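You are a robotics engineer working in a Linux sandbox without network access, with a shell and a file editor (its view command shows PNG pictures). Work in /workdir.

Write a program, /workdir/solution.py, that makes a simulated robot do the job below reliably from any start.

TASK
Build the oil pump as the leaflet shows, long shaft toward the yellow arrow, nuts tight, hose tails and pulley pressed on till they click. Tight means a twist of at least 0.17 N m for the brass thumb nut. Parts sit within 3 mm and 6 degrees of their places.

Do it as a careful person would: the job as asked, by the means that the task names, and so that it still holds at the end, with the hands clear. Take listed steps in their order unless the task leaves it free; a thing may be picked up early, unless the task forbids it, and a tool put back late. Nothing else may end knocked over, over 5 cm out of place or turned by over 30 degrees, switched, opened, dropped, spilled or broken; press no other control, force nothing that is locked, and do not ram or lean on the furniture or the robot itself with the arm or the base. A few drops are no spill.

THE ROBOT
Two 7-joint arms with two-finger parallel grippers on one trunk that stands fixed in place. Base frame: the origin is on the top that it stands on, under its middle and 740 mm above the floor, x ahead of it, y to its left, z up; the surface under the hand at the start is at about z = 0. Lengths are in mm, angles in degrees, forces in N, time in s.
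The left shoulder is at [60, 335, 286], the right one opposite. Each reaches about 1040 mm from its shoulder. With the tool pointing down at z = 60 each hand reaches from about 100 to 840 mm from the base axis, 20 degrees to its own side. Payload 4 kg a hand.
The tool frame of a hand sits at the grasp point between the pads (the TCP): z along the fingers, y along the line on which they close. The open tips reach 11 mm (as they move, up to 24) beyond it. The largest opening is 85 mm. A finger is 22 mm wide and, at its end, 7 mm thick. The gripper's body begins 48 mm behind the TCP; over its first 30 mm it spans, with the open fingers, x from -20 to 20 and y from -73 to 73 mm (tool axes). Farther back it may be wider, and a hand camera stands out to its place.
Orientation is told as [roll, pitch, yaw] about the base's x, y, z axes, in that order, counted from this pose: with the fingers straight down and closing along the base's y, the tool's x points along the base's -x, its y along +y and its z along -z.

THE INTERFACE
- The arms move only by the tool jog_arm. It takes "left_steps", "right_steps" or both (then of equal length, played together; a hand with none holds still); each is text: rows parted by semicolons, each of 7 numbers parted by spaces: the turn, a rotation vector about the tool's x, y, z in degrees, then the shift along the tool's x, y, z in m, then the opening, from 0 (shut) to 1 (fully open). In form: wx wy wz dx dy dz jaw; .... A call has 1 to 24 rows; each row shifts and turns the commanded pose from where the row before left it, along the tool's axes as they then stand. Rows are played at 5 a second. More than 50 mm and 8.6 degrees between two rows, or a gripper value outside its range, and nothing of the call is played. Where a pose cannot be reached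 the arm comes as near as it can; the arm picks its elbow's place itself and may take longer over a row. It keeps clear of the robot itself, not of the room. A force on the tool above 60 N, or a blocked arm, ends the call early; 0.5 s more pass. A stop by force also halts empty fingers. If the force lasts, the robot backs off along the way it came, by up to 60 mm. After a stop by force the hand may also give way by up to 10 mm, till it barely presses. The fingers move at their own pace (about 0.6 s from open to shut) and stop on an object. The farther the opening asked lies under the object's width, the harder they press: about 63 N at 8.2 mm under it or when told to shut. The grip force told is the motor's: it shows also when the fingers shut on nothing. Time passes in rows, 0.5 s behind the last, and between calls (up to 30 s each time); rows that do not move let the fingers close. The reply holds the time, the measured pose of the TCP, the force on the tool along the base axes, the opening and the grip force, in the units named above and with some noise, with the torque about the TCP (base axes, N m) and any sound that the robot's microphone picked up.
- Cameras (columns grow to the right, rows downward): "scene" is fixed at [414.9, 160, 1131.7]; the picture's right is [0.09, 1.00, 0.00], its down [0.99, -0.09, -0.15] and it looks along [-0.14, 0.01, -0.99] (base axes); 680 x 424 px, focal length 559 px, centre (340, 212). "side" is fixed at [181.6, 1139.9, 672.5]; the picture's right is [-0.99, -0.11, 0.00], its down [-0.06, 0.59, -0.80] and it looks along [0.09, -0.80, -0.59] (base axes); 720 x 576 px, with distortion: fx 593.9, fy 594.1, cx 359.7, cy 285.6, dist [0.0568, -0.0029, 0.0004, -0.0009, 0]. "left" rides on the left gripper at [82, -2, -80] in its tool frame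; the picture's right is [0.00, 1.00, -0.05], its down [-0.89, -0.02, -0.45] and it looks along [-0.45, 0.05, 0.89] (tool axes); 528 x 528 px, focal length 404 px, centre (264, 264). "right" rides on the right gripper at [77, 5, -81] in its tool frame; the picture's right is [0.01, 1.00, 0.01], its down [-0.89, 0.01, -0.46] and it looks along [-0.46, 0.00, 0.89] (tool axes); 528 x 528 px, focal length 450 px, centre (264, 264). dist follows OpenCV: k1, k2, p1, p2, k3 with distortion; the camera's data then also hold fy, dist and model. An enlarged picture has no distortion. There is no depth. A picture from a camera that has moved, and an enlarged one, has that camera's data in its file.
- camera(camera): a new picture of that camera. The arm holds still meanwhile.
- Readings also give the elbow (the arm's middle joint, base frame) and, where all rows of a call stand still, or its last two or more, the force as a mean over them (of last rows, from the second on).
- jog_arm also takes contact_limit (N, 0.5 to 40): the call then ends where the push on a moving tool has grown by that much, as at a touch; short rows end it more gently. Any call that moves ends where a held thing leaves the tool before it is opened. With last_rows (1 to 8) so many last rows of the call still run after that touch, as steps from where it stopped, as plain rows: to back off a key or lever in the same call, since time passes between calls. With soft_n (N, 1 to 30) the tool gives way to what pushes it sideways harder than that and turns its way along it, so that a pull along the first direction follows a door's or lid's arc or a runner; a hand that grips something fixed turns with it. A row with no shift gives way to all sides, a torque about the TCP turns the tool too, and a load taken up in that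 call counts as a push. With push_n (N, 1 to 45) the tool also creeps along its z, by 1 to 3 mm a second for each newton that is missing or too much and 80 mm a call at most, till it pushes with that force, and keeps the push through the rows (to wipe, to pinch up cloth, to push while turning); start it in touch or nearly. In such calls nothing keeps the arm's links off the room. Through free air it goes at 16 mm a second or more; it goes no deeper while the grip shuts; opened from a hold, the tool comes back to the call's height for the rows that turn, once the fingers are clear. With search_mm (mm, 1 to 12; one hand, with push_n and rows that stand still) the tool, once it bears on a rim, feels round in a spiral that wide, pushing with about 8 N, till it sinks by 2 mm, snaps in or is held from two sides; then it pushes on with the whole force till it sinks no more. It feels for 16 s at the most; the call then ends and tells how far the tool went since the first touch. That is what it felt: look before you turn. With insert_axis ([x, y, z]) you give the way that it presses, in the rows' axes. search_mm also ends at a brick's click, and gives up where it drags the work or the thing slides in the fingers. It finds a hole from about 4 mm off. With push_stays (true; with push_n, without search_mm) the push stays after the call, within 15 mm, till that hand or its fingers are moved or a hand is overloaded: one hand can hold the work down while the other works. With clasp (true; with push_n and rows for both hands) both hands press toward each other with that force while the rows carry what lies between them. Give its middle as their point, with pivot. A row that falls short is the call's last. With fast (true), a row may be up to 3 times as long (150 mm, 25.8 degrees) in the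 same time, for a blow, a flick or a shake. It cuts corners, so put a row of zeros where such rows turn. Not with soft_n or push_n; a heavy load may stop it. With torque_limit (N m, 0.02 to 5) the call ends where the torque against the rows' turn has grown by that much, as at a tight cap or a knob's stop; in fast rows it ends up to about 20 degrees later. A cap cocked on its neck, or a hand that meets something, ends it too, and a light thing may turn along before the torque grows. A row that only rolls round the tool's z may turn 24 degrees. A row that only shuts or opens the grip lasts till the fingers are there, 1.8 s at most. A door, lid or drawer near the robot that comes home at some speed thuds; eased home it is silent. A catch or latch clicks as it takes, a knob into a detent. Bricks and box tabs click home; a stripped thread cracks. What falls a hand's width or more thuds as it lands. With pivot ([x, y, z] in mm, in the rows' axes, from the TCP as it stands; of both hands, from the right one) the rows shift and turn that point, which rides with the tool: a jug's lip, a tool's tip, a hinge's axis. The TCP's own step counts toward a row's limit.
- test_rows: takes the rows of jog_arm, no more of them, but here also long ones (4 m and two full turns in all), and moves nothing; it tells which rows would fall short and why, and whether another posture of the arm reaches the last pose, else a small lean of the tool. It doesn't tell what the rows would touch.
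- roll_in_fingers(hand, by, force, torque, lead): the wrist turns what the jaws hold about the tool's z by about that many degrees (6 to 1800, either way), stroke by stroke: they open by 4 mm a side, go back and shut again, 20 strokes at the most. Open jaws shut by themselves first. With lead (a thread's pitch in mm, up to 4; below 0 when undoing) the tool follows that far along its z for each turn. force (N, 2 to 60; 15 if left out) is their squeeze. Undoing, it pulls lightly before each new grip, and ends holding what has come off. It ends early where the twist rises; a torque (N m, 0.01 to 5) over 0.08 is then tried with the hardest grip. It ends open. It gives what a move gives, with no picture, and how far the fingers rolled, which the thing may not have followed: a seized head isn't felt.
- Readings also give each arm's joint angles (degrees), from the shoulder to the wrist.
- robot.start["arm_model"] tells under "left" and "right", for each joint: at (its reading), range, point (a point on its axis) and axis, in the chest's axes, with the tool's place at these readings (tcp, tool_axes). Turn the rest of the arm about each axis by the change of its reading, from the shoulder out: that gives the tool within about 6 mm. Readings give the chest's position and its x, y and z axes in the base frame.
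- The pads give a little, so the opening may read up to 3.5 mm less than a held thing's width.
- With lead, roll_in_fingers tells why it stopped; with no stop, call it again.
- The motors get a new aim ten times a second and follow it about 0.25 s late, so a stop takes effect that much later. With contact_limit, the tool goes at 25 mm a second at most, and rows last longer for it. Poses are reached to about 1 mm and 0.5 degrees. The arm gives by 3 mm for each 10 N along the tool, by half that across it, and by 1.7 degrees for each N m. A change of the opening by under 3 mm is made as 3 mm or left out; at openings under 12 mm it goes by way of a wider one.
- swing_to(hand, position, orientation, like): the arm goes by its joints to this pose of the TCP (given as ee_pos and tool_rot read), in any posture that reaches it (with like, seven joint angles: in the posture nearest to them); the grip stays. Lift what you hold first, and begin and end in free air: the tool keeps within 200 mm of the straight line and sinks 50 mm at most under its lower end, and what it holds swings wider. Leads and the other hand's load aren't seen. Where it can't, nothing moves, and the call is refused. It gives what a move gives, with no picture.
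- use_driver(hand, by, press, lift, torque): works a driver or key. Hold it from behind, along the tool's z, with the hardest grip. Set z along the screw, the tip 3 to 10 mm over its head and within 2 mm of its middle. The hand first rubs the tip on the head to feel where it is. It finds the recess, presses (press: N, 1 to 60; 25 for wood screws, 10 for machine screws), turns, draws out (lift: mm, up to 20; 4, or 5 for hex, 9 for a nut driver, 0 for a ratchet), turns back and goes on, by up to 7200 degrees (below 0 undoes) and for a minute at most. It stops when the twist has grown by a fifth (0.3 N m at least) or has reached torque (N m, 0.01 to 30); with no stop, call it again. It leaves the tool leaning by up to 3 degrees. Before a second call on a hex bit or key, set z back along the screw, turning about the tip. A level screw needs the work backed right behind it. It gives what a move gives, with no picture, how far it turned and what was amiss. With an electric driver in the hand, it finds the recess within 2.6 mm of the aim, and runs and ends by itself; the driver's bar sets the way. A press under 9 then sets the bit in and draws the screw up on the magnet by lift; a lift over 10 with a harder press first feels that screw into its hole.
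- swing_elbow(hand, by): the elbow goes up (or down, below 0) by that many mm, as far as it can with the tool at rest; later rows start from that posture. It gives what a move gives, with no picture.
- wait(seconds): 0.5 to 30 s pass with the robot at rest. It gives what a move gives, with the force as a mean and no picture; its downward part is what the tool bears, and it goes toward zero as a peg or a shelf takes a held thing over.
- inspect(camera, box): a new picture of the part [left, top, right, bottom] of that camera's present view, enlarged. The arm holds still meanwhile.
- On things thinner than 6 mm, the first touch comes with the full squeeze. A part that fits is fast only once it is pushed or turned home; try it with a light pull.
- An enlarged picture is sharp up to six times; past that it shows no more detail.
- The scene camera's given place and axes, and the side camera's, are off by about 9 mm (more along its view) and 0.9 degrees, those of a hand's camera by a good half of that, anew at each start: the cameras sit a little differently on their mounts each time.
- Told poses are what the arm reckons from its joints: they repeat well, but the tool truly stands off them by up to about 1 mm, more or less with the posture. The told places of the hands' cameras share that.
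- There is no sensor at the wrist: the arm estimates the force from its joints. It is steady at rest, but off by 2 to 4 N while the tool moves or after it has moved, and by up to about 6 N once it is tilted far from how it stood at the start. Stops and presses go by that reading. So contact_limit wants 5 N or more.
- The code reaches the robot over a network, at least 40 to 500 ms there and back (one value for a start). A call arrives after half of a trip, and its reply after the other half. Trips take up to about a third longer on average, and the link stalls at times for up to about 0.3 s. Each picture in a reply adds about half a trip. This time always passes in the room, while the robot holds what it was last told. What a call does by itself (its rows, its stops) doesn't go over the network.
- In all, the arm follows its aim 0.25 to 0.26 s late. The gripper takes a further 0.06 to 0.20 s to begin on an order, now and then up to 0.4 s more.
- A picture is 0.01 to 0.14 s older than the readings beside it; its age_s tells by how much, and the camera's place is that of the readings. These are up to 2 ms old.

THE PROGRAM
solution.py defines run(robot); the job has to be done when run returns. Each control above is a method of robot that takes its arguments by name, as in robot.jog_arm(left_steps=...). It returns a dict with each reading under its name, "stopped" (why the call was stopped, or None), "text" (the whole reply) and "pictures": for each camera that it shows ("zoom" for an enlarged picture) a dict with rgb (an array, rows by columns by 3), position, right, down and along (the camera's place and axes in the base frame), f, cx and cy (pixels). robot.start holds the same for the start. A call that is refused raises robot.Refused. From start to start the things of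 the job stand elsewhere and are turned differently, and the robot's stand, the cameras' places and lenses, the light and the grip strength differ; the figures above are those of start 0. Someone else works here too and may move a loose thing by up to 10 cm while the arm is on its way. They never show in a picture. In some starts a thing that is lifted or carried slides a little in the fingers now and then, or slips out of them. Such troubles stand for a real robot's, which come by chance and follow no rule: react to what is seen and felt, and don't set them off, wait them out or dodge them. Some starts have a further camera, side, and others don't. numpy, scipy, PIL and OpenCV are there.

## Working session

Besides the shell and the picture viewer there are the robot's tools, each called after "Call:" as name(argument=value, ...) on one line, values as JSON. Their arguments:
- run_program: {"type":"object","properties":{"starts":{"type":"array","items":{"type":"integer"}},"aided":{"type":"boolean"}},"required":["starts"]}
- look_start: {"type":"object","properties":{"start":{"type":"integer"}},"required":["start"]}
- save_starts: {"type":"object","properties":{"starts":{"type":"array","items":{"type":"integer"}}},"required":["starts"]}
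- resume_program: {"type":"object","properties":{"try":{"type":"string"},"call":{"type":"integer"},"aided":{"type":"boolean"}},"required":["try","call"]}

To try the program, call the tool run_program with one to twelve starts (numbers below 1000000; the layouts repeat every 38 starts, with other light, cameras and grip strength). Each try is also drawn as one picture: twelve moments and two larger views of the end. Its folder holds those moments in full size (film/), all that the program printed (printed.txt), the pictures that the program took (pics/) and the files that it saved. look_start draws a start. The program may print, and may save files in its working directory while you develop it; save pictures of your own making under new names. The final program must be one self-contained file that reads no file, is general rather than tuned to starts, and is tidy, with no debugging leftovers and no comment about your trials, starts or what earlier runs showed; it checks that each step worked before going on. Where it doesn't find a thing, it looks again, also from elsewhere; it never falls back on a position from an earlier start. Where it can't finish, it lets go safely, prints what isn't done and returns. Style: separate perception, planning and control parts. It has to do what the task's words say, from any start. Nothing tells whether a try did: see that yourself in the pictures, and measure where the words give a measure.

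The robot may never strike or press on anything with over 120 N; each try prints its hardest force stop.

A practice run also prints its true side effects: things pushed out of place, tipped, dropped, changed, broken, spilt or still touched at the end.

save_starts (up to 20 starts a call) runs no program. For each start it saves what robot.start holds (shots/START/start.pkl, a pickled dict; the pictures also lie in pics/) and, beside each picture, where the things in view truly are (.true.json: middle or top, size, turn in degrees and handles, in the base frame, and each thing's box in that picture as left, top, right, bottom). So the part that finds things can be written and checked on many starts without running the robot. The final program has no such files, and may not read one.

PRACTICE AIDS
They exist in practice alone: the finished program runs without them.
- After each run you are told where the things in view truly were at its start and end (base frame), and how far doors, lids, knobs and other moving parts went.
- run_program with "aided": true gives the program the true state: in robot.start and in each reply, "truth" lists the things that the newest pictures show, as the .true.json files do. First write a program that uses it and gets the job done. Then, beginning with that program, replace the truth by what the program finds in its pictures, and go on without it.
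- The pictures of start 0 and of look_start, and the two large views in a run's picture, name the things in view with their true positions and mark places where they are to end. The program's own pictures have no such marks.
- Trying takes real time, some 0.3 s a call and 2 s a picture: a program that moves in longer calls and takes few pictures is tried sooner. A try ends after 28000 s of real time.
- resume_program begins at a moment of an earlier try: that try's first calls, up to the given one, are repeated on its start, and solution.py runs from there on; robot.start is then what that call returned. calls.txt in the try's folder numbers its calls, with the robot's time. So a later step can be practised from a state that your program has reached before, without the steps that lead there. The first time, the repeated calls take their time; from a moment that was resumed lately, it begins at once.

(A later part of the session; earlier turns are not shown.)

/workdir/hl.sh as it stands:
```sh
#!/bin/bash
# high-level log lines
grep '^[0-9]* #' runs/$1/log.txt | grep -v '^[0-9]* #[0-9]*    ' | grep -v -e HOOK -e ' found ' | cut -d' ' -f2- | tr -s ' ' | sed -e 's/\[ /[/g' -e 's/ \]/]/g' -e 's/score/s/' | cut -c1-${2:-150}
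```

```bash
cd /workdir; cat src/80_job.py
```

```text
# ======================================================================================
# The job
# ======================================================================================

ATTEMPTS = 10             # for each part
PRESS_FORCE = 43.0
NUT_TORQUES = ((6, 9), (0.42, 0.2))       # turns, and the twist then asked: weak pads may slip before the higher one


class Handling(Workcell):
    """Taking loose parts, and putting them down."""

    def __init__(self, robot):
        super().__init__(robot)
        self.last_seen = {}   # kind: where one went missing

    def miss(self, body, fallen=False):
        """Notes that a part is no longer where it was."""
        self.scene.loose = [other for other in self.scene.loose if np.linalg.norm(other.middle - body.middle) > 6]
        self.last_seen[body.kind] = body.middle
        if fallen:
            self.scene.upset.add(body.kind)

    def choose(self, kind, place):
        """(part, grasp) for the next part of a kind: straight to its place if that goes well, else to the bench."""
        scene = self.scene
        if kind in self.last_seen:
            self.search(self.last_seen.pop(kind), 90, [kind], 4)
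        if not any(body.kind == kind and scene.doubted(body) < 2 for body in scene.loose):
            self.search(scene.pump.middle, 500, [kind], 12)
        planners = [GraspPlanner(scene, self.ready_arms, body, place) for body in scene.loose if body.kind == kind]
        options = []
        for direct, planner in itertools.product((True, False), planners):
            body = planner.moving
            in_the_way = body.skin[:, 2].min() > scene.pump.pose[2, 3] - 15
            extra = 70 * scene.doubted(body) - 200 * in_the_way + 70 * (not direct)
            if all(cost > extra + 50 * (not direct) for cost, _, _ in options):
                grasp = planner.grasp(body, planner.seat_goals if direct else planner.bench_goals)
                options.append((grasp.cost + extra, body, grasp))
        cost, body, grasp = min(options, key=rating, default=(np.inf, None, None))
        if np.isinf(cost):
            for planner in planners:
                self.miss(planner.moving)
                self.drag_free(planner.moving)
            raise Setback(f"no {PARTS[kind].name} was {'within reach' if planners else 'found'}")
        return body, grasp

    def toucher(self, point, loose=None):
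        """(tool pose, arm) for laying shut fingers on a point; the pose is None if no hand can."""
        options = [(*plan_touch(self.scene, arm, [point], 0, loose), arm) for arm in self.ready_arms]
        return min(options, key=lambda option: option[0] - 12 * (option[2] is self.last_used))[1:]

    def drag_free(self, body):
        """Draws a part that the fingers cannot get round toward the open, under their tips."""
        top, step = plan_drag(self.scene, body)
        tool, arm = self.toucher(top, body)
        if tool is not None:
            arm.jaw = 0.0
            self.go(arm, shifted(tool, 40 * Z))
            arm.grip(0)
            arm.approach(shifted(tool, -2 * Z), 3, 6)
            arm.play([bearing_down(arm.kinematics, shifted(arm.pose, share * step), 2)
                      for share in np.linspace(0, 1, 10)], contact_limit=15)
            arm.rise(60)
            self.scene.upset.add(body.kind)

    def take(self, body, grasp):
        """Looks at a part from close by, grips it and lifts it."""
        scene, arm = self.scene, grasp.arm
        arm.jaw, bench = grasp.opening, scene.bench
        arm.shunned.append(grasp.tool)
        self.go(arm, hovering(grasp.tool))
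        expected = grasp.body.at(shifted(grasp.body.pose, (scene.bench - bench) * Z))
        others = scene.bodies(body)
        view = arm.close_up(expected.middle, expected.reach + (25 if body.kind in GEARS else 14))
        seen = recognise(expected, view, others)
        if seen.score < (0.25 if scene.doubted(body) or body.kind == "dowel" else 0.42):
            scene.doubts.append(body.middle)
            self.miss(body)
            raise Setback(f"the {PARTS[body.kind].name} was not where it had been")
        scene.loose[scene.loose.index(body)] = seen
        if seen.kind != body.kind or gap(seen.pose, expected.pose)[1] > 45:
            arm.shunned.pop()
            seen.lead = 0.3
            raise Setback(f"the {PARTS[body.kind].name} had been mistaken")
        tool = carried_over(grasp.tool, grasp.body, seen)
        arm.approach(tool @ pose(-55 * Z), 20, 12)
        arm.approach(tool, 5, 9)
        if gap(arm.pose, tool)[0] < 3:
            arm.grip(0)
        if not 0.52 * grasp.width < arm.opening < grasp.width + 3:
            arm.grip(grasp.opening)
            arm.move(hovering(tool), 20)
            scene.doubts.append(seen.middle)
            self.miss(seen, fallen=True)
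            raise Setback(f"the {PARTS[body.kind].name} was not gripped")
        arm.shunned.pop()
        scene.loose.remove(seen)
        view, others = arm.look(seen.middle, seen.reach + 4), others + [arm.fingers()]
        held, bias = measure_held(seen, view, others, arm.pose, False), pose()
        if is_upright(seen):
            standing = measure_loose(seen, [view], others)
            held = measure_held(standing, view, others, arm.pose, False)
            if max(gap(held.pose, standing.pose)) < 3:
                bias = inverse(held.pose) @ standing.pose
        arm.load = Load(held.at(inverse(arm.pose) @ held.pose), bias, arm.opening)
        arm.move(shifted(arm.pose, 25 * Z), 6)

    def check_load(self, arm):
        """Measures how the part now sits in the fingers.  Tells whether that could be seen."""
        body = arm.load.body.at(arm.pose @ arm.load.body.pose)
        view = arm.look(body.middle, body.reach + 8)
        seen = measure_held(body, view, [self.scene.pump, arm.fingers()], arm.pose, True)
        if seen.score > 0.3:
            arm.load.body = seen.at(inverse(arm.pose) @ seen.pose)
        return seen.score > 0.3

    def destination(self, arm, place, on_bench=False):
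        """Where the part in the hand is best put, on its seat or on the bench; None if it cannot be."""
        held = arm.held()
        planner = GraspPlanner(self.scene, self.ready_arms, held, place)
        goals = planner.bench_goals if on_bench else planner.seat_goals
        return planner.destination(arm, held, arm.pose, arm.opening, goals)[1]

    def put_down(self, arm, place):
        """Sets the part on the bench where it can best be taken again."""
        goal = self.destination(arm, place, on_bench=True)
        if goal is None:
            raise Setback(f"there was no room to put the {PARTS[arm.load.body.kind].name} down")
        arm.shunned.append(goal.pose @ inverse(arm.load.pose))
        self.go(arm, shifted(goal.pose, 25 * Z) @ inverse(arm.load.pose))
        arm.shunned.pop()
        self.check_load(arm)
        tool = goal.pose @ inverse(arm.load.pose)
        arm.approach(shifted(tool, 12 * Z), 5, 9)
        arm.approach(shifted(tool, -2.5 * Z), 2, 6)
        self.scene.loose.append(goal)
        arm.let_go()

    def fetch(self, kind, place):
        """(arm, goal) once a part of this kind is in a hand in such a way that it can go to its place."""
        for _ in range(4):
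            for arm in self.ready_arms:
                if arm.load:
                    self.put_down(arm, place)
            body, grasp = self.choose(kind, place)
            self.take(body, grasp)
            goal = self.destination(grasp.arm, place) if grasp.direct else None
            if goal:
                return grasp.arm, goal
        raise Setback(f"no hand could bring the {PARTS[kind].name} to its place")


class Assembly(Handling):
    """Fitting the parts to the pump, one after the other."""

    def build(self):
        self.get_ready()
        self.search(self.scene.pump.middle, 500, list(PARTS), 9)
        for kind, part in PARTS.items():
            for place in part.places:
                self.fit(kind, place)

    def fit(self, kind, place):
        """Fetches a part, puts it in, and makes sure by sight and touch that it is home."""
        scene, yaw, trouble = self.scene, None, None
        for _ in range(ATTEMPTS):
            try:
                felt_home = False
                if yaw is None:
                    arm, goal = self.fetch(kind, place)
                    yaw, felt_home = self.insert(arm, place, goal)
                seen = self.examine(arm, kind, place, yaw)
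                rise = np.inf if seen is None else scene.pump.local(seen.pose[:3, 3])[2] - PARTS[kind].home
                if not (felt_home and rise < 2):
                    rise = self.drive_home(arm, kind, place, yaw, seen, felt_home)
                if abs(rise) < 2:
                    scene.build_in(kind, place, seen or scene.seat(kind, place, yaw=yaw))
                    return
                stuck, yaw = scene.seat(kind, place, PARTS[kind].home + max(rise, 0), yaw), None
                if rise > 0 and seen:
                    scene.loose.append(stuck)
                else:
                    self.miss(stuck, fallen=True)
                raise Setback(f"the {PARTS[kind].name} did not go home")
            except Setback as setback:
                trouble = setback
                print(f"Trying again: {setback}.")
                if isinstance(setback, Dropped):
                    self.miss(setback.body, fallen=True)
                    if np.linalg.norm(scene.pump.local(setback.body.pose[:3, 3])[:2] - place) < 8:
                        arm, yaw = self.last_used, scene.yaw_of(setback.body)
        raise trouble

    def insert(self, arm, place, goal):
        """Puts the part in the hand into its place and lets go.  Gives its turn, and whether it was felt to go home."""
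        scene, kind, part = self.scene, goal.kind, PARTS[goal.kind]
        for attempt in range(3):
            yaw = scene.yaw_of(goal)
            if kind == "short gear":
                driving = heading(scene.fitted["long gear", SHAFTS[0]][:, 0])
                yaw += wrap(TOOTH_PITCH / 2 - driving - yaw, TOOTH_PITCH)

            def tool_at(height):
                return scene.seat(kind, place, height, yaw).pose @ inverse(arm.load.pose)

            self.go(arm, tool_at(part.mouth + 22), 100)
            if not self.check_load(arm):
                arm.shunned.append(tool_at(part.release))
            elif max(gap(tool_at(part.mouth + 22), arm.pose)) < 4 or self.still_fits(arm, place, yaw):
                arm.move(tool_at(part.mouth + 8), 8)
                around = scene.pump.world((*place, min(part.mouth, COVER_TOP)))
                view = arm.close_up(around, 50 if goal.reach < 60 else 100)
                scene.anchor(measure_pump(scene.pump, view, [arm.held()]).pose)
                arm.approach(tool_at(part.mouth + 3), 5, 10)
                clicks = arm.clicks
                if self.lower_in(arm, part, tool_at, attempt):
                    if part.fit == "thread":
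                        return yaw, self.run_down(arm, place)
                    arm.let_go()
                    return yaw, part.fit == "loose" or part.fit == "snap" and arm.clicks > clicks
                arm.shunned.append(tool_at(part.release))
                arm.move(raised(arm.pose, tool_at(part.mouth + 22)[2, 3]), 8)
            goal = self.destination(arm, place)
            if goal is None:
                break
        raise Setback(f"the {part.name} did not go in")

    def still_fits(self, arm, place, yaw):
        """Whether a part that has slid in the fingers can still be seated with this turn."""
        held = arm.held()
        planner = GraspPlanner(self.scene, self.ready_arms, held, place)
        tool = self.scene.seat(held.kind, place, planner.part.release, yaw).pose @ inverse(arm.load.pose)
        return bool(planner.seat_goals(held, arm.pose)) and np.isfinite(planner.release_cost(arm, tool, arm.opening))

    def lower_in(self, arm, part, tool_at, attempt):
        """Lowers the part into what guides it, feeling for the way.  Tells whether it is in far enough to let go."""
        clicks = arm.clicks

        def height():
            return self.scene.pump.local(arm.held().pose[:3, 3])[2]

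        def pressed():
            return arm.clicks > clicks or height() < part.release + (0.3 if part.fit == "tight" else -3)

        low_enough = {"loose": part.home + 1.5, "thread": part.mouth - 2.5}.get(part.fit, part.mouth - 3)
        arm.approach(tool_at(part.release - 1.5), 3, 8)
        for radius in (2.5, 4, 5.5):
            if height() < low_enough or part.fit != "loose" and radius > 2.5 and height() < part.mouth - 0.7:
                break
            arm.wiggle(arm.held().middle, radius, {TOOTH_PITCH: 20, 180: 2, 360: 2}.get(part.period, 0))
            arm.approach(shifted(arm.pose, Z * (part.release - 1.5 - height())), 3, 8)
        if part.fit in ("tight", "snap"):
            arm.press(PRESS_FORCE if height() < part.mouth + 0.5 + attempt else 15, pressed)
        return height() < low_enough + 0.5 + attempt

    def run_down(self, arm, place):
        """Starts the nut in the fingers on its stud, screws it down and leaves it.  Tells whether it came tight."""
        centre, start = arm.held().middle, arm.pose
        forward = plan_stroke(self.scene, arm, start)[1]
        arm.play([bearing_down(arm.kinematics, spun(start, centre, -angle), 2)
                  for angle in np.arange(0, min(forward, 190) + 1, 8)])
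        arm.relax()
        arm.load = None
        return self.tighten(arm, place)

    def tighten(self, arm, place):
        """Turns the nut between the fingers, stroke by stroke, until the twist rises three times running."""
        pump, width, tight = self.scene.pump, 25 * self.scene.pump.scale, False
        arm.grip(width + 8)
        arm.move(pose(pump.world((*place, COVER_TOP + 12)) + fingertip(width) * Z,
                      turn_onto(arm.aim[:3, 2], -Z) @ arm.aim[:3, :3]), 5)
        back, forward = plan_stroke(self.scene, arm, arm.aim)
        stroke = np.clip(forward - back - 20, 40, 200)
        arm.roll(max(back, (back + forward - stroke) / 2 - 10))
        for turns in np.arange(0, 11, stroke / 360):
            torque, begin = float(np.interp(turns, *NUT_TORQUES)), arm.aim
            arm.grip(0)
            if not arm.roll(stroke, torque_limit=torque):
                tight = not any(arm.roll(12, 2, torque_limit=min(torque, 0.28)) for _ in range(2))
            arm.grip(width + 8)
            if tight:
                break
            arm.roll(20 - (heading((inverse(begin) @ arm.aim)[:, 0]) + 20) % 360)
            if max(gap(arm.aim, begin)) > 0.5:
                arm.move(begin)
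        arm.rise(45)
        return tight

    def examine(self, arm, kind, place, yaw):
        """The part as it is seen at its place, or None.  A second look is taken from another side."""
        scene = self.scene
        for look in range(2):
            seat = scene.seat(kind, place, yaw=yaw)
            if look or arm is not self.last_used or gap(arm.pose, seat.pose)[0] > 200:
                arm.jaw = 40.0
                self.go(arm, max(calibration_poses(scene, arm.kinematics, 70), key=lambda tool: gap(tool, arm.pose)[1]))
            view = arm.close_up(seat.middle, max(seat.reach + 15, 50))
            scene.anchor(measure_pump(scene.pump, view, [seat]).pose)
            seat = scene.seat(kind, place, yaw=yaw)
            seen = measure_seated(seat, view, [scene.pump.at(shifted(scene.pump.pose, -Z))])
            if seen.score > 0.33 and (kind != "bush" or is_bronze(view, seen.world(circle(8.2, 13.9)))):
                return seen
        return None

    def drive_home(self, arm, kind, place, yaw, seen, felt_home):
        """Presses or screws a part home.  Gives how far above home it is then felt; below it if it is not there."""
        scene, part = self.scene, PARTS[kind]
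        if kind == "bush" and seen is None:
            return -np.inf
        force = PRESS_FORCE if part.fit in ("tight", "snap") else 22
        rise = max(self.press_on(scene.seat(kind, place, yaw=yaw), crown, force) for crown in part.crowns)
        if part.fit == "thread" and rise > -2 and (rise > 2 or not felt_home):
            self.tighten_anew(scene.seat(kind, place, part.home + rise), place)
            rise = self.press_on(scene.seat(kind, place), part.crowns[0], force)
        return rise

    def press_on(self, seat, crown, force):
        """Presses on a point of a part's top with shut fingers.  Gives how far above home that point then is."""
        scene, part, pump = self.scene, PARTS[seat.kind], self.scene.pump
        tool, arm = self.toucher(seat.world(crown))
        if tool is None:
            raise Setback(f"no hand could press on the {part.name}")
        arm.jaw = 0.0
        self.go(arm, shifted(tool, (part.mouth - part.home + 20) * Z), 100)
        tool = scene.pump.pose @ inverse(pump.pose) @ tool
        arm.grip(0)
        clicks = arm.clicks

        def rise():
            return (arm.pose[2, 3] - tool[2, 3]) / pump.scale

        arm.approach(shifted(tool, -3 * Z), 3, 8)
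        if rise() > -2.5:
            arm.press(force, lambda: arm.clicks > clicks or rise() < (-3 if part.fit == "snap" else 0.3))
        felt = rise()
        arm.rise(50)
        return felt

    def tighten_anew(self, nut, place):
        """Backs a nut off a little, so that its thread can catch, and screws it down again."""
        scene = self.scene
        planner = GraspPlanner(scene, self.ready_arms, nut, place)
        grasp, pump = planner.grasp(nut, planner.seat_goals), scene.pump
        if np.isinf(grasp.cost):
            raise Setback("no hand could reach the nut")
        arm = grasp.arm
        goal = planner.destination(arm, nut, grasp.tool, grasp.width, planner.seat_goals)[1]
        tool = pose(nut.pose[:3, 3], goal.pose[:3, :3]) @ inverse(nut.pose) @ grasp.tool
        arm.jaw = grasp.width + 8
        self.go(arm, shifted(tool, 50 * Z), 100)
        if not arm.approach(scene.pump.pose @ inverse(pump.pose) @ tool, 5, 9):
            arm.rise(50)
            raise Setback("the fingers did not get round the nut")
        back, forward = plan_stroke(scene, arm, arm.aim)
        arm.roll(forward)
        arm.grip(0)
        arm.roll(back - forward)
        if not self.tighten(arm, place):
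            raise Setback("the nut did not come tight")

    def unfinished(self):
        fitted = self.scene.fitted if self.scene else {}
        return [part.name for kind, part in PARTS.items() for place in part.places if (kind, place) not in fitted]

    def clear_hands(self):
        """Puts down what is still held, and takes the hands away from the work."""
        for arm in self.ready_arms:
            for _ in range(3):
                if arm.load:
                    with contextlib.suppress(Setback):
                        self.put_down(arm, PARTS[arm.load.body.kind].places[0])
            if arm.load:
                with contextlib.suppress(Setback):
                    arm.approach(resting(arm.held(), self.scene.bench).pose @ inverse(arm.load.pose), 5, 7)
                    arm.let_go()
        if self.last_used:
            idle = self.other(self.last_used)
            self.last_used.travel(plan_parking(self.scene, self.last_used, swept_spheres(idle.kinematics, [idle.joints])))


def run(robot):
    job = Assembly(robot)
    try:
        job.build()
        print("The oil pump is built.")
    except (Setback, robot.Refused) as trouble:
        print(f"Stopped: {trouble}. Not fitted: {', '.join(job.unfinished())}.")
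    job.clear_hands()
```

```bash
cd /workdir; cat src/70_cell.py src/28_measure.py
```

```text
class Workcell:
    """Both arms and what they know of the bench: moving about, and looking for things."""

    def __init__(self, robot):
        self.robot = robot
        self.arms = {hand: Arm(robot, hand) for hand in HANDS}
        self.scene = None
        self.last_used = None

    @property
    def ready_arms(self):
        return [arm for arm in self.arms.values() if arm.pump_pose is not None]

    def other(self, arm):
        return next(other for other in self.arms.values() if other is not arm)

    def go(self, arm, goal, above_bench=150.0):
        """Brings a hand to a pose in free air, after the other arm has made way."""
        scene, idle = self.scene, self.other(arm)
        route = plan_route(scene, arm, goal, scene.bench + above_bench)
        if idle is self.last_used or arm_gap(swept_spheres(idle.kinematics, [idle.joints]), route.spheres) < 50:
            retreat = plan_parking(scene, idle, route.spheres)
            if arm_gap(retreat.spheres, swept_spheres(arm.kinematics, [arm.joints])) < 25:
                arm.travel(plan_parking(scene, arm, retreat.spheres))
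                route = plan_route(scene, arm, goal, scene.bench + above_bench)
                retreat = plan_parking(scene, idle, route.spheres)
            idle.travel(retreat)
        self.last_used = arm
        if arm.pump_pose is not None:
            scene.anchor(arm.pump_pose)
        if not arm.travel(route):
            arm.shunned.append(goal)
            raise Setback(f"the {arm.hand} hand did not get where it was sent")

    def without_robot(self, view, arm=None, margin=8):
        """The view with the arms, and the fingers of the hand that took it, marked as of no use."""
        for each in self.arms.values():
            centres, radii = each.spheres()
            view.hide_spheres(centres[:UPPER_ARM + 3] if each is arm else centres, radii + margin)
        if arm:
            view.usable &= ~view.cover([arm.fingers()], margin / 2)
        return view

    def get_ready(self):
        """Finds the pump's base and lets each hand measure it."""
        pictures = self.robot.start["pictures"]
        for attempt in range(3):
            if not self.ready_arms:
                if attempt:
                    pictures = {name: self.robot.camera(camera=name)["pictures"][name] for name in pictures}
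                self.find_pump(pictures)
            for arm in sorted(self.arms.values(), key=lambda arm: gap(arm.pose, self.scene.pump.pose)[0]):
                if arm not in self.ready_arms:
                    with contextlib.suppress(Setback):
                        self.calibrate(arm, 105 - 25 * attempt)
        if not self.ready_arms:
            raise Setback("the pump's base could not be measured")

    def find_pump(self, pictures):
        views = {name: self.without_robot(View(picture), self.arms.get(name), 12) for name, picture in pictures.items()}
        evidence = [View(picture) for picture in pictures.values()]
        score, x, y, yaw = spot_pump(evidence)
        for arm, swing in itertools.product(self.arms.values(), (1, -2)):
            if score > 0.14:
                break
            rotation = turn(X * (-25 if arm.hand == "left" else 25) * swing) @ arm.pose[:3, :3]
            arm.move(pose(arm.pose[:3, 3], rotation))
            evidence.append(arm.look())
            score, x, y, yaw = spot_pump(evidence)
        if score == 0:
            raise Setback("the pump's base was not found")
        shoulders = [arm.kinematics.shoulder for arm in self.arms.values()]
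        self.scene = scene = Scene(Body("base", pose((x, y, 28), turn(Z * yaw)), 0.96), shoulders)
        for name in sorted(views, key=lambda name: (name in HANDS, name)):
            bare, top = bare_bench(views[name], scene.relief.likely_bench(scene.bench))
            scene.relief.widen(views[name], top, scene.bench)
            scene.relief.carve(views[name], bare, scene.bench, 8 if name in HANDS else 20)
        scene.relief.lower([scene.pump.middle, 0 * X] + shoulders, (150, 130, 130, 130), (0, 0, 0, 0))
        for arm in self.arms.values():
            centres, radii = arm.spheres()
            scene.relief.lower(centres, radii + 20, centres[:, 2] - radii - 20)

    def calibrate(self, arm, spin):
        """Measures the base, by sight and touch, together with the seat of this hand's camera."""
        scene = self.scene
        left, middle, right = calibration_poses(scene, arm.kinematics, spin)
        arm.jaw, views, pad_views = 30.0, [], []
        for tool in sorted([left, right], key=arm.reluctance) + [middle]:
            self.go(arm, tool, 160)
            arm.grip(arm.jaw)
            views.append(self.without_robot(arm.look(scene.pump.middle, 90), arm))
            pads = Body("pads", arm.pose, shape=pads_shape(arm.opening))
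            pad_views.append((arm.look(pads.middle, 32), pads))
        results = [(*calibrate(views, scene.pump, *pair, 15), pair) for pair in pad_views]
        base, correction, pair = max(results, key=lambda result: result[0].score)
        if base.score < 0.5:
            raise Setback("the pump's base was not recognised")
        scene.pump, arm.correction, arm.jaw = base, correction, 8.0
        _, tool = plan_touch(scene, arm, base.world([(0, 24, 0), (0, -24, 0)]), arm.jaw)
        if tool is not None:
            self.go(arm, shifted(tool, 60 * Z), 100)
            arm.move(shifted(tool, 7 * Z), 20)
            if not arm.approach(shifted(tool, -8 * Z), 1.5, 6):
                arm.press(6, lambda: arm.pose[2, 3] < tool[2, 3] - 8)
                felt = base.at(shifted(base.pose, Z * (arm.pose[2, 3] - tool[2, 3])))
                result = calibrate(views, felt, *pair, 0.01)
                if result[0].score > base.score - 0.15:
                    scene.pump, arm.correction = result
            arm.rise(60)
        arm.pump_pose = scene.pump.pose

    def watch(self, arm):
        """Takes a sharp view from where the hand is, and brings the scene up to date with it."""
        scene = self.scene
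        arm.rest()
        view = self.without_robot(arm.look_sharply(), arm, 4)
        bare, top = bare_bench(view, scene.relief.likely_bench(scene.bench))
        if bare.any():
            Finder(view, bare, scene).update()
        known = view.cover([scene.pump] + scene.loose, 12) & view.usable
        if not scene.fitted:
            scene.relief.widen(view, top, scene.bench)
        scene.relief.carve(view, bare | known, scene.bench, 2)
        return view

    def search(self, centre, spread, kinds, most_views):
        """Looks over the bench, first near a centre, until all parts of these kinds are known."""
        scene, grid = self.scene, self.scene.relief.grid
        points = grid.points(scene.bench)
        away = np.linalg.norm((points - centre)[..., :2], axis=-1)
        interest = np.exp(-away / spread) + 0.01 * np.exp(-away / 500)
        for count in range(most_views):
            if all(map(scene.knows_all, kinds)):
                break
            low = morph(scene.relief.height < 100, cv2.MORPH_DILATE, 3)
            weights = interest * np.where(low, 1.0, 0.1) * morph(scene.relief.bench, cv2.MORPH_DILATE, 8)
            target = points[np.unravel_index(ndimage.gaussian_filter(weights, 10).argmax(), grid.shape)]
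            options, distance = [], min(490, 280 + spread + 60 * count)
            for arm in self.ready_arms:
                merit, tool = plan_vantage(scene, arm, target, distance, points[::3, ::3].reshape(-1, 3),
                                           weights[::3, ::3].ravel())
                options.append((merit + 8 * (arm is self.last_used), arm, tool))
            _, arm, tool = max(options, key=rating)
            interest[np.linalg.norm(points - target, axis=-1) < 130] *= 0.4
            if tool is not None:
                arm.jaw = WIDEST
                arm.shunned.append(tool)
                with contextlib.suppress(Setback):
                    self.go(arm, tool, 250)
                view = self.watch(arm)
                view.usable = morph(view.usable, cv2.MORPH_ERODE, 25)
                interest[view.shows(view.project(points), 60) & (unit(view.eye - points)[..., 2] > 0.65)] *= 0.08


def refit(body, views, spread, reaches, others=(), about=None):
    """The body at the pose that suits the views; `spread` is its freedom in the frame `about`."""
    about = pose(body.middle) if about is None else about
    relative = inverse(about) @ body.pose

    def arrange(change):
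        moved = body.at(about @ nudge(change) @ relative)
        return [(moved, view) for view in views]

    found = arrange(fit_edges(arrange, spread, reaches, others))[0][0]
    shares, counts = np.array([edge_support(found, view, others) for view in views]).T
    found.score = float(shares @ counts / max(counts.sum(), 12))
    return found


def best(bodies):
    return max(bodies, key=lambda body: body.score)


def locate_base(view, rough, scales):
    """The pump's base in one view, from a pose that may be off by 30 mm and 12 degrees."""
    edges = EdgeField(view, rough.middle, 170, 0.6)
    guess = best(edges.slide(Body("base", rough.pose @ pose(rotation=turn(Z * yaw)), scale, shape=rough.shape), 30)
                 for yaw in range(-12, 13, 2) for scale in scales)
    return refit(guess, [view], (3, 3, 10, 1, 1, 2), (3, 2, 1.2, 0.8))


def locate_pads(view, pads):
    """The pads where they seem to be if the camera sat as told."""
    edges = EdgeField(view, pads.middle, 50, 2.5)
    sight = unit(pads.middle - view.eye)
    guesses = [edges.slide(pads.at(shifted(pads.pose, sight * depth)), 14) for depth in range(-20, 21, 4)]
    return refit(best(guesses), [view], (4, 4, 4, 0.5, 0.5, 0.5), (1.5, 1, 0.6, 0.3))


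def calibrate(views, rough, pads_view, pads, height_doubt):
    """The base, and how the hand's camera really sits, from views round the base and one of the pads."""
    sightings = [locate_base(view, rough, (0.9, 0.925, 0.95, 0.975, 1.0, 1.03)) for view in views]
    sightings.append(locate_pads(pads_view, pads))
    spread = np.r_[30, 30, height_doubt, 10, 0.04, 5, 5, 5, 0.5, 0.5, 0.5, np.full(3 * len(views), 0.15)]

    def arrange(values):
        base = Body("base", rough.pose @ pose(values[:3], turn(Z * values[3])), rough.scale + values[4])
        correction = nudge(values[5:11])
        pairs = [(base, view.seen_from(shifted(view.told @ correction, wobble)))
                 for view, wobble in zip(views, values[11:].reshape(-1, 3))]
        return pairs + [(pads, pads_view.seen_from(pads_view.told @ correction))]

    def misses(values):
        pixels = [view.project(body.world(seen.shape.edges[::20, :3]))
                  - raw.project(seen.world(seen.shape.edges[::20, :3]))
                  for (body, view), raw, seen in zip(arrange(values), views + [pads_view], sightings) if seen.score > 0.4]
        return np.concatenate([miss.ravel() for miss in pixels] + [values / spread])

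    begin = least_squares(misses, 0 * spread, x_scale=spread, loss="soft_l1", max_nfev=60).x
    values = fit_edges(arrange, spread, (1, 0.7, 0.4, 0.3), begin=begin)
    base = arrange(values)[0][0]
    base.score = min(edge_support(*pair)[0] for pair in arrange(values))
    return base, nudge(values[5:11])


def resting(body, height):
    """The body raised or lowered until it touches a level support."""
    return body.at(shifted(body.pose, Z * (height - body.skin[:, 2].min())))


def overturned(body, axis):
    """The body turned by half a turn about one of its own axes, through its middle."""
    middle = pose(body.shape.middle * body.scale)
    return body.at(body.pose @ middle @ pose(rotation=turn(axis * 180)) @ inverse(middle))


def is_upright(body):
    return abs(body.axis[2]) > 0.999


def measure_loose(body, views, others, doubt=0.0):
    """A resting thing measured anew; it may be `doubt` mm from where it was thought to be."""
    if doubt:
        edges = EdgeField(views[-1], body.middle, body.reach + doubt + 4, 60 / (body.reach + 15))
        body = edges.slide(body, doubt, others)
    if body.kind == "block":
        body = refit(body, views, (6, 6, 0.1, 0.02, 0.02, 4), (12, 8, 6), others)
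    reaches = (4, 2.5, 1.5, 0.8, 0.4) if body.reach > 60 else (2, 1.2, 0.7, 0.4)
    if is_upright(body):
        return refit(body, views, (2, 2, 0.1, 0.02, 0.02, 4), reaches, others)
    about = pose(body.middle, turn_onto(Z, body.axis) @ turn(Z * heading(body.axis)))
    found = refit(body, views, (0.3, 2, 2, 4, 1, 5), reaches, others, about)
    slip = views[-1].at_height(views[-1].project(found.middle), body.middle[2]) - found.middle
    return found.at(shifted(found.pose, slip))


def measure_propped(flange, view):
    """A flange that has fallen onto something, from the place on the bench where it seems to lie."""
    edges, guesses = EdgeField(view, flange.middle, flange.reach + 55, 0.55), []
    for rise, lean, yaw in itertools.product((10, 35, 60), leans(12, 26), range(0, 180, 6)):
        middle = view.at_height(view.project(flange.middle), flange.middle[2] + rise)
        guess = flange.at(pose(middle, lean @ turn(Z * yaw)) @ shifted(flange.pose, -flange.middle))
        guesses.append(edges.slide(guess, 30))
    found = best(refit(guess, [view], (4, 4, 12, 6, 6, 4), (5, 3, 2, 1.2, 0.7))
                 for guess in sorted(guesses, key=lambda guess: -guess.score)[:20])
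    return best(refit(guess, [view], (2, 2, 4, 2, 2, 2), (1.2, 0.7)) for guess in (found, overturned(found, Z)))


def recognise(body, view, others):
    """What a close view shows in the place of a body seen from afar: that, or what is easily taken for it."""
    floor = body.skin[:, 2].min()
    guesses = [body]
    if body.kind in GEARS and is_upright(body):
        guesses = [resting(Body(kind, body.pose, body.scale), floor) for kind in GEARS]
    elif body.kind == "cover":
        guesses.append(overturned(body, Z))
    elif body.kind == "nut" and is_upright(body):
        guesses.append(overturned(body, X))
    elif body.kind == "hose tail":
        guesses.append(resting(body.at(body.pose @ pose(rotation=turn(Z * 30))), floor))
    found = max((measure_loose(guess, [view], others, doubt) for guess in guesses for doubt in (0, 9)),
                key=lambda seen: seen.score + 0.04 * (seen.kind == body.kind))
    if found.score < 0.6 and (not is_upright(body) or PARTS[body.kind].period >= 180):
        found = best([found] + [measure_loose(body.at(spun(body.pose, body.middle, angle)), [view], others, 14)
                                for angle in range(-20, 21, 4)])
    propped = refit(found, [view], (3, 3, 3, 6, 6, 6), (2, 1.5, 1, 0.7, 0.4), others)
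    distance, angle = np.linalg.norm(propped.middle - found.middle), angle_between(propped.axis, found.axis)
    if propped.score > found.score + 0.08 and (distance > 3 or angle > 4):
        return propped
    found.score = max(found.score, propped.score)
    return found


def measure_held(body, view, others, tool, may_have_slid):
    """A part in the fingers measured anew: it can slide and turn between the pads."""
    pads = tool @ pose(17 * Z)

    def fitted(guess):
        return refit(guess, [view], (2, 1, 2, 0.5, 3, 3), (2.5, 1.5, 0.8, 0.4, 0.25), others, pads)

    def merit(guess):
        return guess.score - 0.05 - 0.012 * np.linalg.norm(guess.middle - body.middle)

    if not may_have_slid:
        return fitted(body)
    sight = pose(body.middle, turn_onto(tool[:3, 2], body.middle - view.eye) @ tool[:3, :3])
    kept = refit(body, [view], (1, 1, 0.03, 0.5, 0.1, 0.5), (1.2, 0.7, 0.4, 0.25), others, sight)
    slid = fitted(body)
    for enough, steps in ((0.75, 3), (0.5, 12)):
        if max(kept.score, slid.score - 0.05) < enough:
            pitches = np.arange(-steps, steps + 1) * 240 / (body.reach + 10)
            moved = [body.at(pads @ nudge((x, 0, z, 0, pitch, 0)) @ inverse(pads) @ body.pose)
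                     for x, z, pitch in itertools.product(range(-9, 10, 3), range(-4, 13, 2), pitches)]
            likeliest = sorted(moved, key=lambda guess: -edge_support(guess, view, others, 1.0)[0])[:5 + steps]
            slid = max(slid, *map(fitted, likeliest), key=merit)
    return slid if merit(slid) > kept.score or np.linalg.norm((kept.middle - body.middle) @ tool[:3, ::2]) > 1 else kept


def measure_seated(seat, view, others):
    """The part that is seen on its seat or on its way into it."""
    part = PARTS[seat.kind]
    spins = (0, 20, 40) if seat.kind == "hose tail" else (0,)
    options = []
    for rise, spin in itertools.product(np.arange(0, min(part.mouth - part.home, 25), 3.0), spins):
        guess = seat.at(seat.pose @ pose(rise * Z, turn(Z * spin)))
        options.append(refit(guess, [view], (0.15, 0.15, 2, 0.5, 0.5, 4), (2, 1.2, 0.7, 0.4), others, guess.pose))
    found = best(options)
    return found if found.score > best(options[:len(spins)]).score + 0.05 else best(options[:len(spins)])


def is_bronze(view, points):
    """Whether the view shows metal rather than green paint at most of these points."""
    red, green, _ = sample(view.rgb, view.project(points)[None])[0].astype(float).T
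    return np.mean(red > green) > 0.6


def measure_pump(pump, view, others):
    """The pump measured anew: at its known height from above, at its known distance from the side."""
    sight = unit(pump.world((0, 0, COVER_TOP)) - view.eye)
    about = pose(pump.pose[:3, 3], turn_onto(Z, Z if sight[2] < -0.6 else sight * (1, 1, 0)))
    return refit(pump, [view], (1, 1, 0.1, 0.01, 0.01, 0.03), (2, 1.5, 0.9, 0.5, 0.3), others, about)
```

```bash
cd /workdir; cat src/30_detect.py; ./hl.sh 024_start54 170 | tail -70
```

```text
def materials(view, bare):
    """Masks of the materials, told by their colours against the bench round them."""
    logs = np.log(cv2.GaussianBlur(view.rgb.astype(np.float32), (0, 0), 1.3) + 10)
    weight = bare[::8, ::8].astype(np.float32)
    bench = cv2.GaussianBlur(logs[::8, ::8] * weight[..., None], (0, 0), 10) + 1e-3 * np.median(logs[bare], axis=0)
    bench /= cv2.GaussianBlur(weight, (0, 0), 10)[..., None] + 1e-3
    logs -= cv2.resize(bench, bare.shape[::-1])
    (red, blue), light = np.moveaxis(tint(logs), -1, 0), logs[..., 1]
    masks = {"wood": (red > 0.03) & (red - blue < 0.3) & (light < -0.25),
             "green": red < -0.25,
             "black": (blue - red > 0.08) & (red > -0.3) & (light < -0.35),
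             "steel": (blue - red > 0.07) & (red > -0.27) & (light > -0.6),
             "bright": (blue - red > 0.07) & (red > -0.27) & (light > -0.33),
             "brass": (red - blue > 0.35) | (blue < -0.15) & (red > -0.25)}
    return {name: mask & view.usable & ~bare for name, mask in masks.items()}


def lying_poses(kind, tilt):
    """The rotations in which a thing is tried at this tilt."""
    period = PARTS[kind].period if kind in PARTS else 180
    step, upright = 3 if SHAPES[kind].reach > 60 else 6, tilt % 180 == 0
    yaws = np.arange(0, (period or step) if upright else 360, step)
    rolls = (0, period / 2) if period and not upright else (0,)
    return [turn(Z * yaw) @ turn(Y * tilt) @ turn(Z * roll) for yaw in yaws for roll in rolls]


@dataclass(frozen=True)
class Family:
    """Things that look alike from afar."""
    kinds: tuple
    material: str
    size: float               # of the patch of material that gives one away
    least_share: float        # of the material in that patch
    lookalikes: tuple         # other things of that colour


FAMILIES = (
    Family(("block",), "wood", 170, 0.2, ("robot", "base")),
    Family(("cover",), "green", 110, 0.3, ("base",)),
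    Family(("case",), "steel", 130, 0.18, ("robot", "base")),
    Family(("pulley",), "black", 44, 0.25, ("robot", "base", "block", "cover")),
    Family(GEARS, "steel", 36, 0.15, ("robot", "bolts", "case", "cover")),
    Family(("nut", "hose tail", "bush"), "brass", 26, 0.15, ("arrow",)),
    Family(("dowel",), "bright", 9, 0.15,
           ("robot", "bolts", "case", "cover", "pulley", "long gear", "short gear", "nut", "hose tail", "bush")),
)


class Finder:
    """Finds the loose things in one view, and brings the scene up to date."""

    def __init__(self, view, bare, scene):
        self.view, self.bare, self.scene = view, bare, scene
        self.masks = materials(view, bare)
        self.density = view.pixels_per_mm(view.at_height(view.centre, scene.bench))

    def update(self):
        view, scene = self.view, self.scene
        scene.loose = [body for body in scene.loose if not self.gone(body)]
        trim = [Body(kind, scene.pump.pose, scene.pump.scale) for kind in ("arrow", "bolts")]
        for family in FAMILIES:
            kinds = [kind for kind in family.kinds if scene.lacks(kind)]
            if kinds:
                known = [body for body in trim + scene.built() + scene.bodies() if body.kind in family.lookalikes]
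                known += [body for body in scene.built() if body.kind in family.kinds]
                if family.size > 50 and kinds[0] in scene.upset:
                    known.remove(scene.pump)
                mask = self.masks[family.material] & ~view.cover(known, 2.5)
                for pixel in self.candidates(mask, family):
                    self.explain(pixel, kinds, mask, family)

    def box(self, mask, size):
        """The mask's area in square mm within a square of this size round each pixel."""
        side = round(size * self.density) | 1
        return cv2.boxFilter(mask.astype(np.float32), -1, (side, side), borderType=cv2.BORDER_CONSTANT) * size ** 2

    def candidates(self, mask, family):
        """Pixels in the middle of patches of the mask that have the bench, or what is known, all round them."""
        view, size = self.view, family.size
        ground = (self.bare | view.cover(self.scene.bodies(), 8)) & view.usable
        share = self.box(self.box(mask, size), size / 2) * 4 / size ** 4
        inner = self.box(view.usable, size + 24)
        surrounded = (self.box(ground, size + 70) - self.box(ground, size + 24)
                      > (0.35 if size > 50 else 0.55) * (self.box(view.usable, size + 70) - inner))
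        side = round(size * self.density / 2) | 1
        highest = share == cv2.dilate(share, np.ones((side, side), np.uint8))
        share *= highest & surrounded & (inner > 0.55 * (size + 24) ** 2)
        for _ in range(14):
            _, top, _, pixel = cv2.minMaxLoc(share)
            if top < family.least_share:
                break
            cv2.circle(share, pixel, int(0.8 * max(size, 20) * self.density), 0, -1)
            yield np.array(pixel, float)

    def shown(self, body):
        return self.view.shows(self.view.project(body.world(body.shape.surface))).mean()

    def gone(self, body):
        return (self.shown(body) > 0.5 and self.bare[self.view.cover([body])].mean() > 0.4
                and edge_support(body, self.view, tolerance=2.0)[0] < 0.4)

    def explain(self, pixel, kinds, mask, family):
        """Enters the thing that lies at a pixel, if any, in the scene."""
        view, scene = self.view, self.scene
        spot = view.at_height(pixel, scene.bench) if family.size > 50 else scene.ground_along(view, pixel)
        sight = np.linspace(view.at_height(pixel, scene.bench), view.at_height(pixel, spot[2] + 90), 25)
        known = [body for body in scene.loose if body.kind in family.kinds and body.distance(sight).min() < 3]
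        others = [body for body in scene.bodies() if body not in known]
        reach = max(SHAPES[kind].reach for kind in kinds)
        near = np.linalg.norm(view.pixels() - pixel, axis=-1) < 1.2 * reach * view.pixels_per_mm(spot)
        mask = mask & near & ~view.cover([body for body in others if body.kind in family.kinds], 1)
        options, mirrors, shade = [], family.material in ("steel", "bright"), mask.astype(np.float32)

        def consider(guess, doubt, bonus):
            body = measure_loose(guess, [view], others, doubt)
            merit = self.merit(body, mask, mirrors, others)
            if merit:
                options.append((merit + bonus, body))

        for body in known:
            if body.kind in kinds:
                consider(body, 6, 0.05 + body.lead)
        leeway = 12 + reach / (2 if reach > 100 else 6)
        edges = EdgeField(view if mirrors else view.marked(mask), spot, 1.4 * reach + leeway,
                          1.1 if reach < 60 else 40 / reach)
        for tilts, bonus in ((USUAL_TILTS, 0.05), (ODD_TILTS, 0.0)):
            if tilts is ODD_TILTS and (kinds == ["dowel"] and "dowel" not in scene.upset
                                       or any(merit > 1.45 for merit, _ in options)):
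                break
            for kind, tilt in [(kind, tilt) for kind in kinds for tilt in tilts.get(kind, ())]:
                guesses = [edges.slide(self.laid(kind, rotation, pixel, spot), leeway, others)
                           for rotation in lying_poses(kind, tilt)]
                for guess in () if mirrors else guesses:
                    inside = guess.middle + (guess.skin - guess.middle) * (0.8 if reach > 60 else 1.0)
                    guess.score *= sample(shade, view.project(inside)[None]).mean() ** 2
                likeliest = best(guesses)
                consider(likeliest, 0, bonus)
                if 70 < tilt < 110:
                    consider(best(guess for guess in guesses if guess.axis @ likeliest.axis < -0.5), 0, bonus)
        if family.size > 50 and kinds[0] in scene.upset and all(merit < 1.45 for merit, _ in options):
            consider(measure_propped(self.laid(kinds[0], np.eye(3), pixel, spot), view), 0, -0.05)
        if options:
            merit, found = max(options, key=rating)
            rivals = [rival for rival, body in options if body.kind != found.kind]
            found.lead = min(0.2, merit - max(rivals, default=0))
            if self.shown(found) > (0.6 if family.size > 50 else 0.8):
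                scene.loose = [body for body in scene.loose if body not in known] + [found]

    def laid(self, kind, rotation, pixel, spot):
        """A thing that rests at the spot's height and has its middle on the pixel's line of sight."""
        body = Body(kind, pose(spot, rotation), self.scene.pump.scale)
        in_block = kind == "dowel" and rotation[2, 2] > 0.99 and 12 < spot[2] - self.scene.bench < 24
        body = resting(body, spot[2] - BLOCK_SOCKET * body.scale * in_block)
        return body.at(shifted(body.pose, self.view.at_height(pixel, body.middle[2]) - body.middle))

    def merit(self, body, mask, mirrors, others):
        """How well a body explains the edges and a patch of its material; 0 if it is not to be believed."""
        view = self.view
        patch = view.cover([body]) & view.usable
        ring = view.cover([body], 22) & ~view.cover([body], 10) & view.usable
        if self.shown(body) < 0.3 or not ring.any():
            return 0.0
        filled, explained = mask[patch].mean(), mask[patch].sum() / max(mask.sum(), 1)
        ground = (self.bare | view.cover(others, 8))[ring].mean()
        least = 0.42 if mirrors or body.kind == "cover" else np.clip(1.05 - filled * explained ** 0.5, 0.25, 0.6)
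        if body.kind == "dowel" and body.pose[2, 3] > self.scene.bench + 3:
            least = 0.3
        if (body.score < least or filled < (0.4 if body.reach > 60 else 0.1) or explained < 0.5
                or self.bare[patch].mean() > 0.35 or ground < (0.72 if body.kind == "dowel" else 0.5)
                or min(other.distance(body.middle[None])[0] for other in others) < 0.5):
            return 0.0
        return body.score + explained * (1.0 if mirrors else filled)


#405 recognise nut -> nut [2.4 -3.16 0.01] ang 180.0 tilt 179.999 s 0.745
#405 PRINT Trying again: the brass thumb nut had been mistaken.
#405 chosen left cost 76.798 direct False open 37.476 width 23.476 tilt 30.0 [158.52 374.72 2.28]
#410 recognise nut -> nut [1.28 -0.12 0.03] ang 0.021 tilt 0.0 s 0.817
#414 held False [0.1 -0.38 -0.51] [0.04 0.12 -1.04] s 0.777
#414 held False [0.47 -0.15 -0.67] [0.05 0.12 -0.99] s 0.775
#415 put down
#417 held True [0.28 -0.04 0.19] [0.02 0.02 -0.] s 0.818
#422 chosen left cost 15.013 direct True open 37.476 width 23.476 tilt 0.0 [520. 280. 2.48]
#426 recognise nut -> nut [-0.53 0.26 0.] ang 0.007 tilt 0.0 s 0.832
#430 held False [0.09 0.18 -0.31] [0.05 0.21 -0.01] s 0.831
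#430 held False [0.24 -0.05 -0.29] [0.06 0.22 0.] s 0.832
#433 held True [-0.27 -0.28 -0.19] [0.11 -0. -0.] s 0.815
#435 pump [0.53 0.69 -0.02] s 0.683
#437 lowered True [-50.11 -34.54 37.83]
#501 pump [-0.24 -0.65 -0.01] s 0.728
#501 seated nut [0.01 -0.01 0.93] [0.06 0.04 -0.01] s 0.874
#501 ===== nut (50, -34)
#501 chosen right cost 334.889 direct False open 37.476 width 23.476 tilt 45.0 [207.25 183.69 2.26]
#506 recognise nut -> nut [0.49 -0.13 0.01] ang 0.011 tilt 180.0 s 0.861
#510 held False [-0.15 -0.47 -0.72] [-0. -0.17 0.17] s 0.868
#510 held False [0.29 -0.05 -0.29] [0.01 -0.2 0.27] s 0.863
#511 put down
#516 held True [-0.1 0.02 -0.1] [-0.03 -0. -0.03] s 0.806
#520 chosen left cost 233.866 direct False open 37.476 width 23.476 tilt 0.0 [520. 280. 4.21]
#526 recognise nut -> nut [0.42 0.17 0.] ang 0.186 tilt 90.103 s 0.824
#530 held False [0.07 -0.1 0.8] [-0. 0.28 0.16] s 0.794
#531 put down
#533 held True [0.2 -0.41 0.2] [-0. -0. -0.03] s 0.787
#538 chosen left cost 112.371 direct False open 37.476 width 23.476 tilt 45.0 [530. 280. 4.41]
#542 recognise nut -> nut [1. -0.25 0.] ang 0.353 tilt 90.191 s 0.805
#546 held False [-0.41 0.09 0.75] [-0.01 -0.15 0.19] s 0.823
#547 put down
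#551 held True [0.01 -0.04 0.01] [0.05 0.02 -0.04] s 0.754
#555 chosen left cost 15.224 direct True open 37.476 width 23.476 tilt 0.0 [530. 280. 2.48]
#557 recognise nut -> nut [-0.21 -0.47 0.01] ang 0.01 tilt 0.0 s 0.822
#561 held False [0.09 -0.08 -0.41] [0.01 0.19 -0.] s 0.785
#561 held False [0.31 0. -0.38] [0.01 0.19 -0.] s 0.783
#564 held True [0.02 0.02 0.02] [0. -0.01 -0.] s 0.829
#566 pump [0.29 0.15 -0.01] s 0.674
#568 lowered True [49.95 -34.42 37.73]
#621 pump [-0.24 0.34 -0.] s 0.595
#621 seated nut [0.16 -0.05 0.44] [0.12 0.39 -0.01] s 0.852
#621 ===== nut (-50, 34)
#621 DRAG
#621 PRINT Trying again: no brass thumb nut was within reach.
#628 chosen left cost 75.314 direct False open 37.476 width 23.476 tilt 15.0 [290.82 57.02 8.11]
#630 recognise nut -> nut [-0.59 -2.09 0.01] ang 180.0 tilt 180.0 s 0.757
#630 PRINT Trying again: the brass thumb nut had been mistaken.
#630 DRAG
#630 PRINT Trying again: no brass thumb nut was within reach.
#637 chosen left cost 75.399 direct False open 37.476 width 23.476 tilt 15.0 [290.61 56.76 8.11]
#639 recognise nut -> nut [-0.23 -1.36 0.02] ang 180.0 tilt 180.0 s 0.755
#639 PRINT Trying again: the brass thumb nut had been mistaken.
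#639 DRAG
#639 PRINT Trying again: no brass thumb nut was within reach.
#646 chosen left cost 75.173 direct False open 37.476 width 23.476 tilt 15.0 [290.91 56.86 8.11]
#648 recognise nut -> nut [-0.27 -1.66 0.02] ang 180.0 tilt 179.999 s 0.761
#648 PRINT Trying again: the brass thumb nut had been mistaken.
#648 DRAG
#648 PRINT Trying again: no brass thumb nut was within reach.
#655 chosen left cost 75.117 direct False open 37.476 width 23.476 tilt 15.0 [291.23 57.14 8.12]
#657 recognise nut -> nut [-0.84 -2.12 0.02] ang 180.0 tilt 180.0 s 0.744
#657 PRINT Trying again: the brass thumb nut had been mistaken.
#657 DRAG
#657 PRINT Trying again: no brass thumb nut was within reach.
#664 chosen left cost 75.582 direct False open 37.476 width 23.476 tilt 15.0 [291. 57.42 8.11]
#666 recognise nut -> nut [-0.62 -2.08 0.01] ang 180.0 tilt 179.999 s 0.755
#666 PRINT Trying again: the brass thumb nut had been mistaken.
#666 PRINT Stopped: the brass thumb nut had been mistaken 4
```

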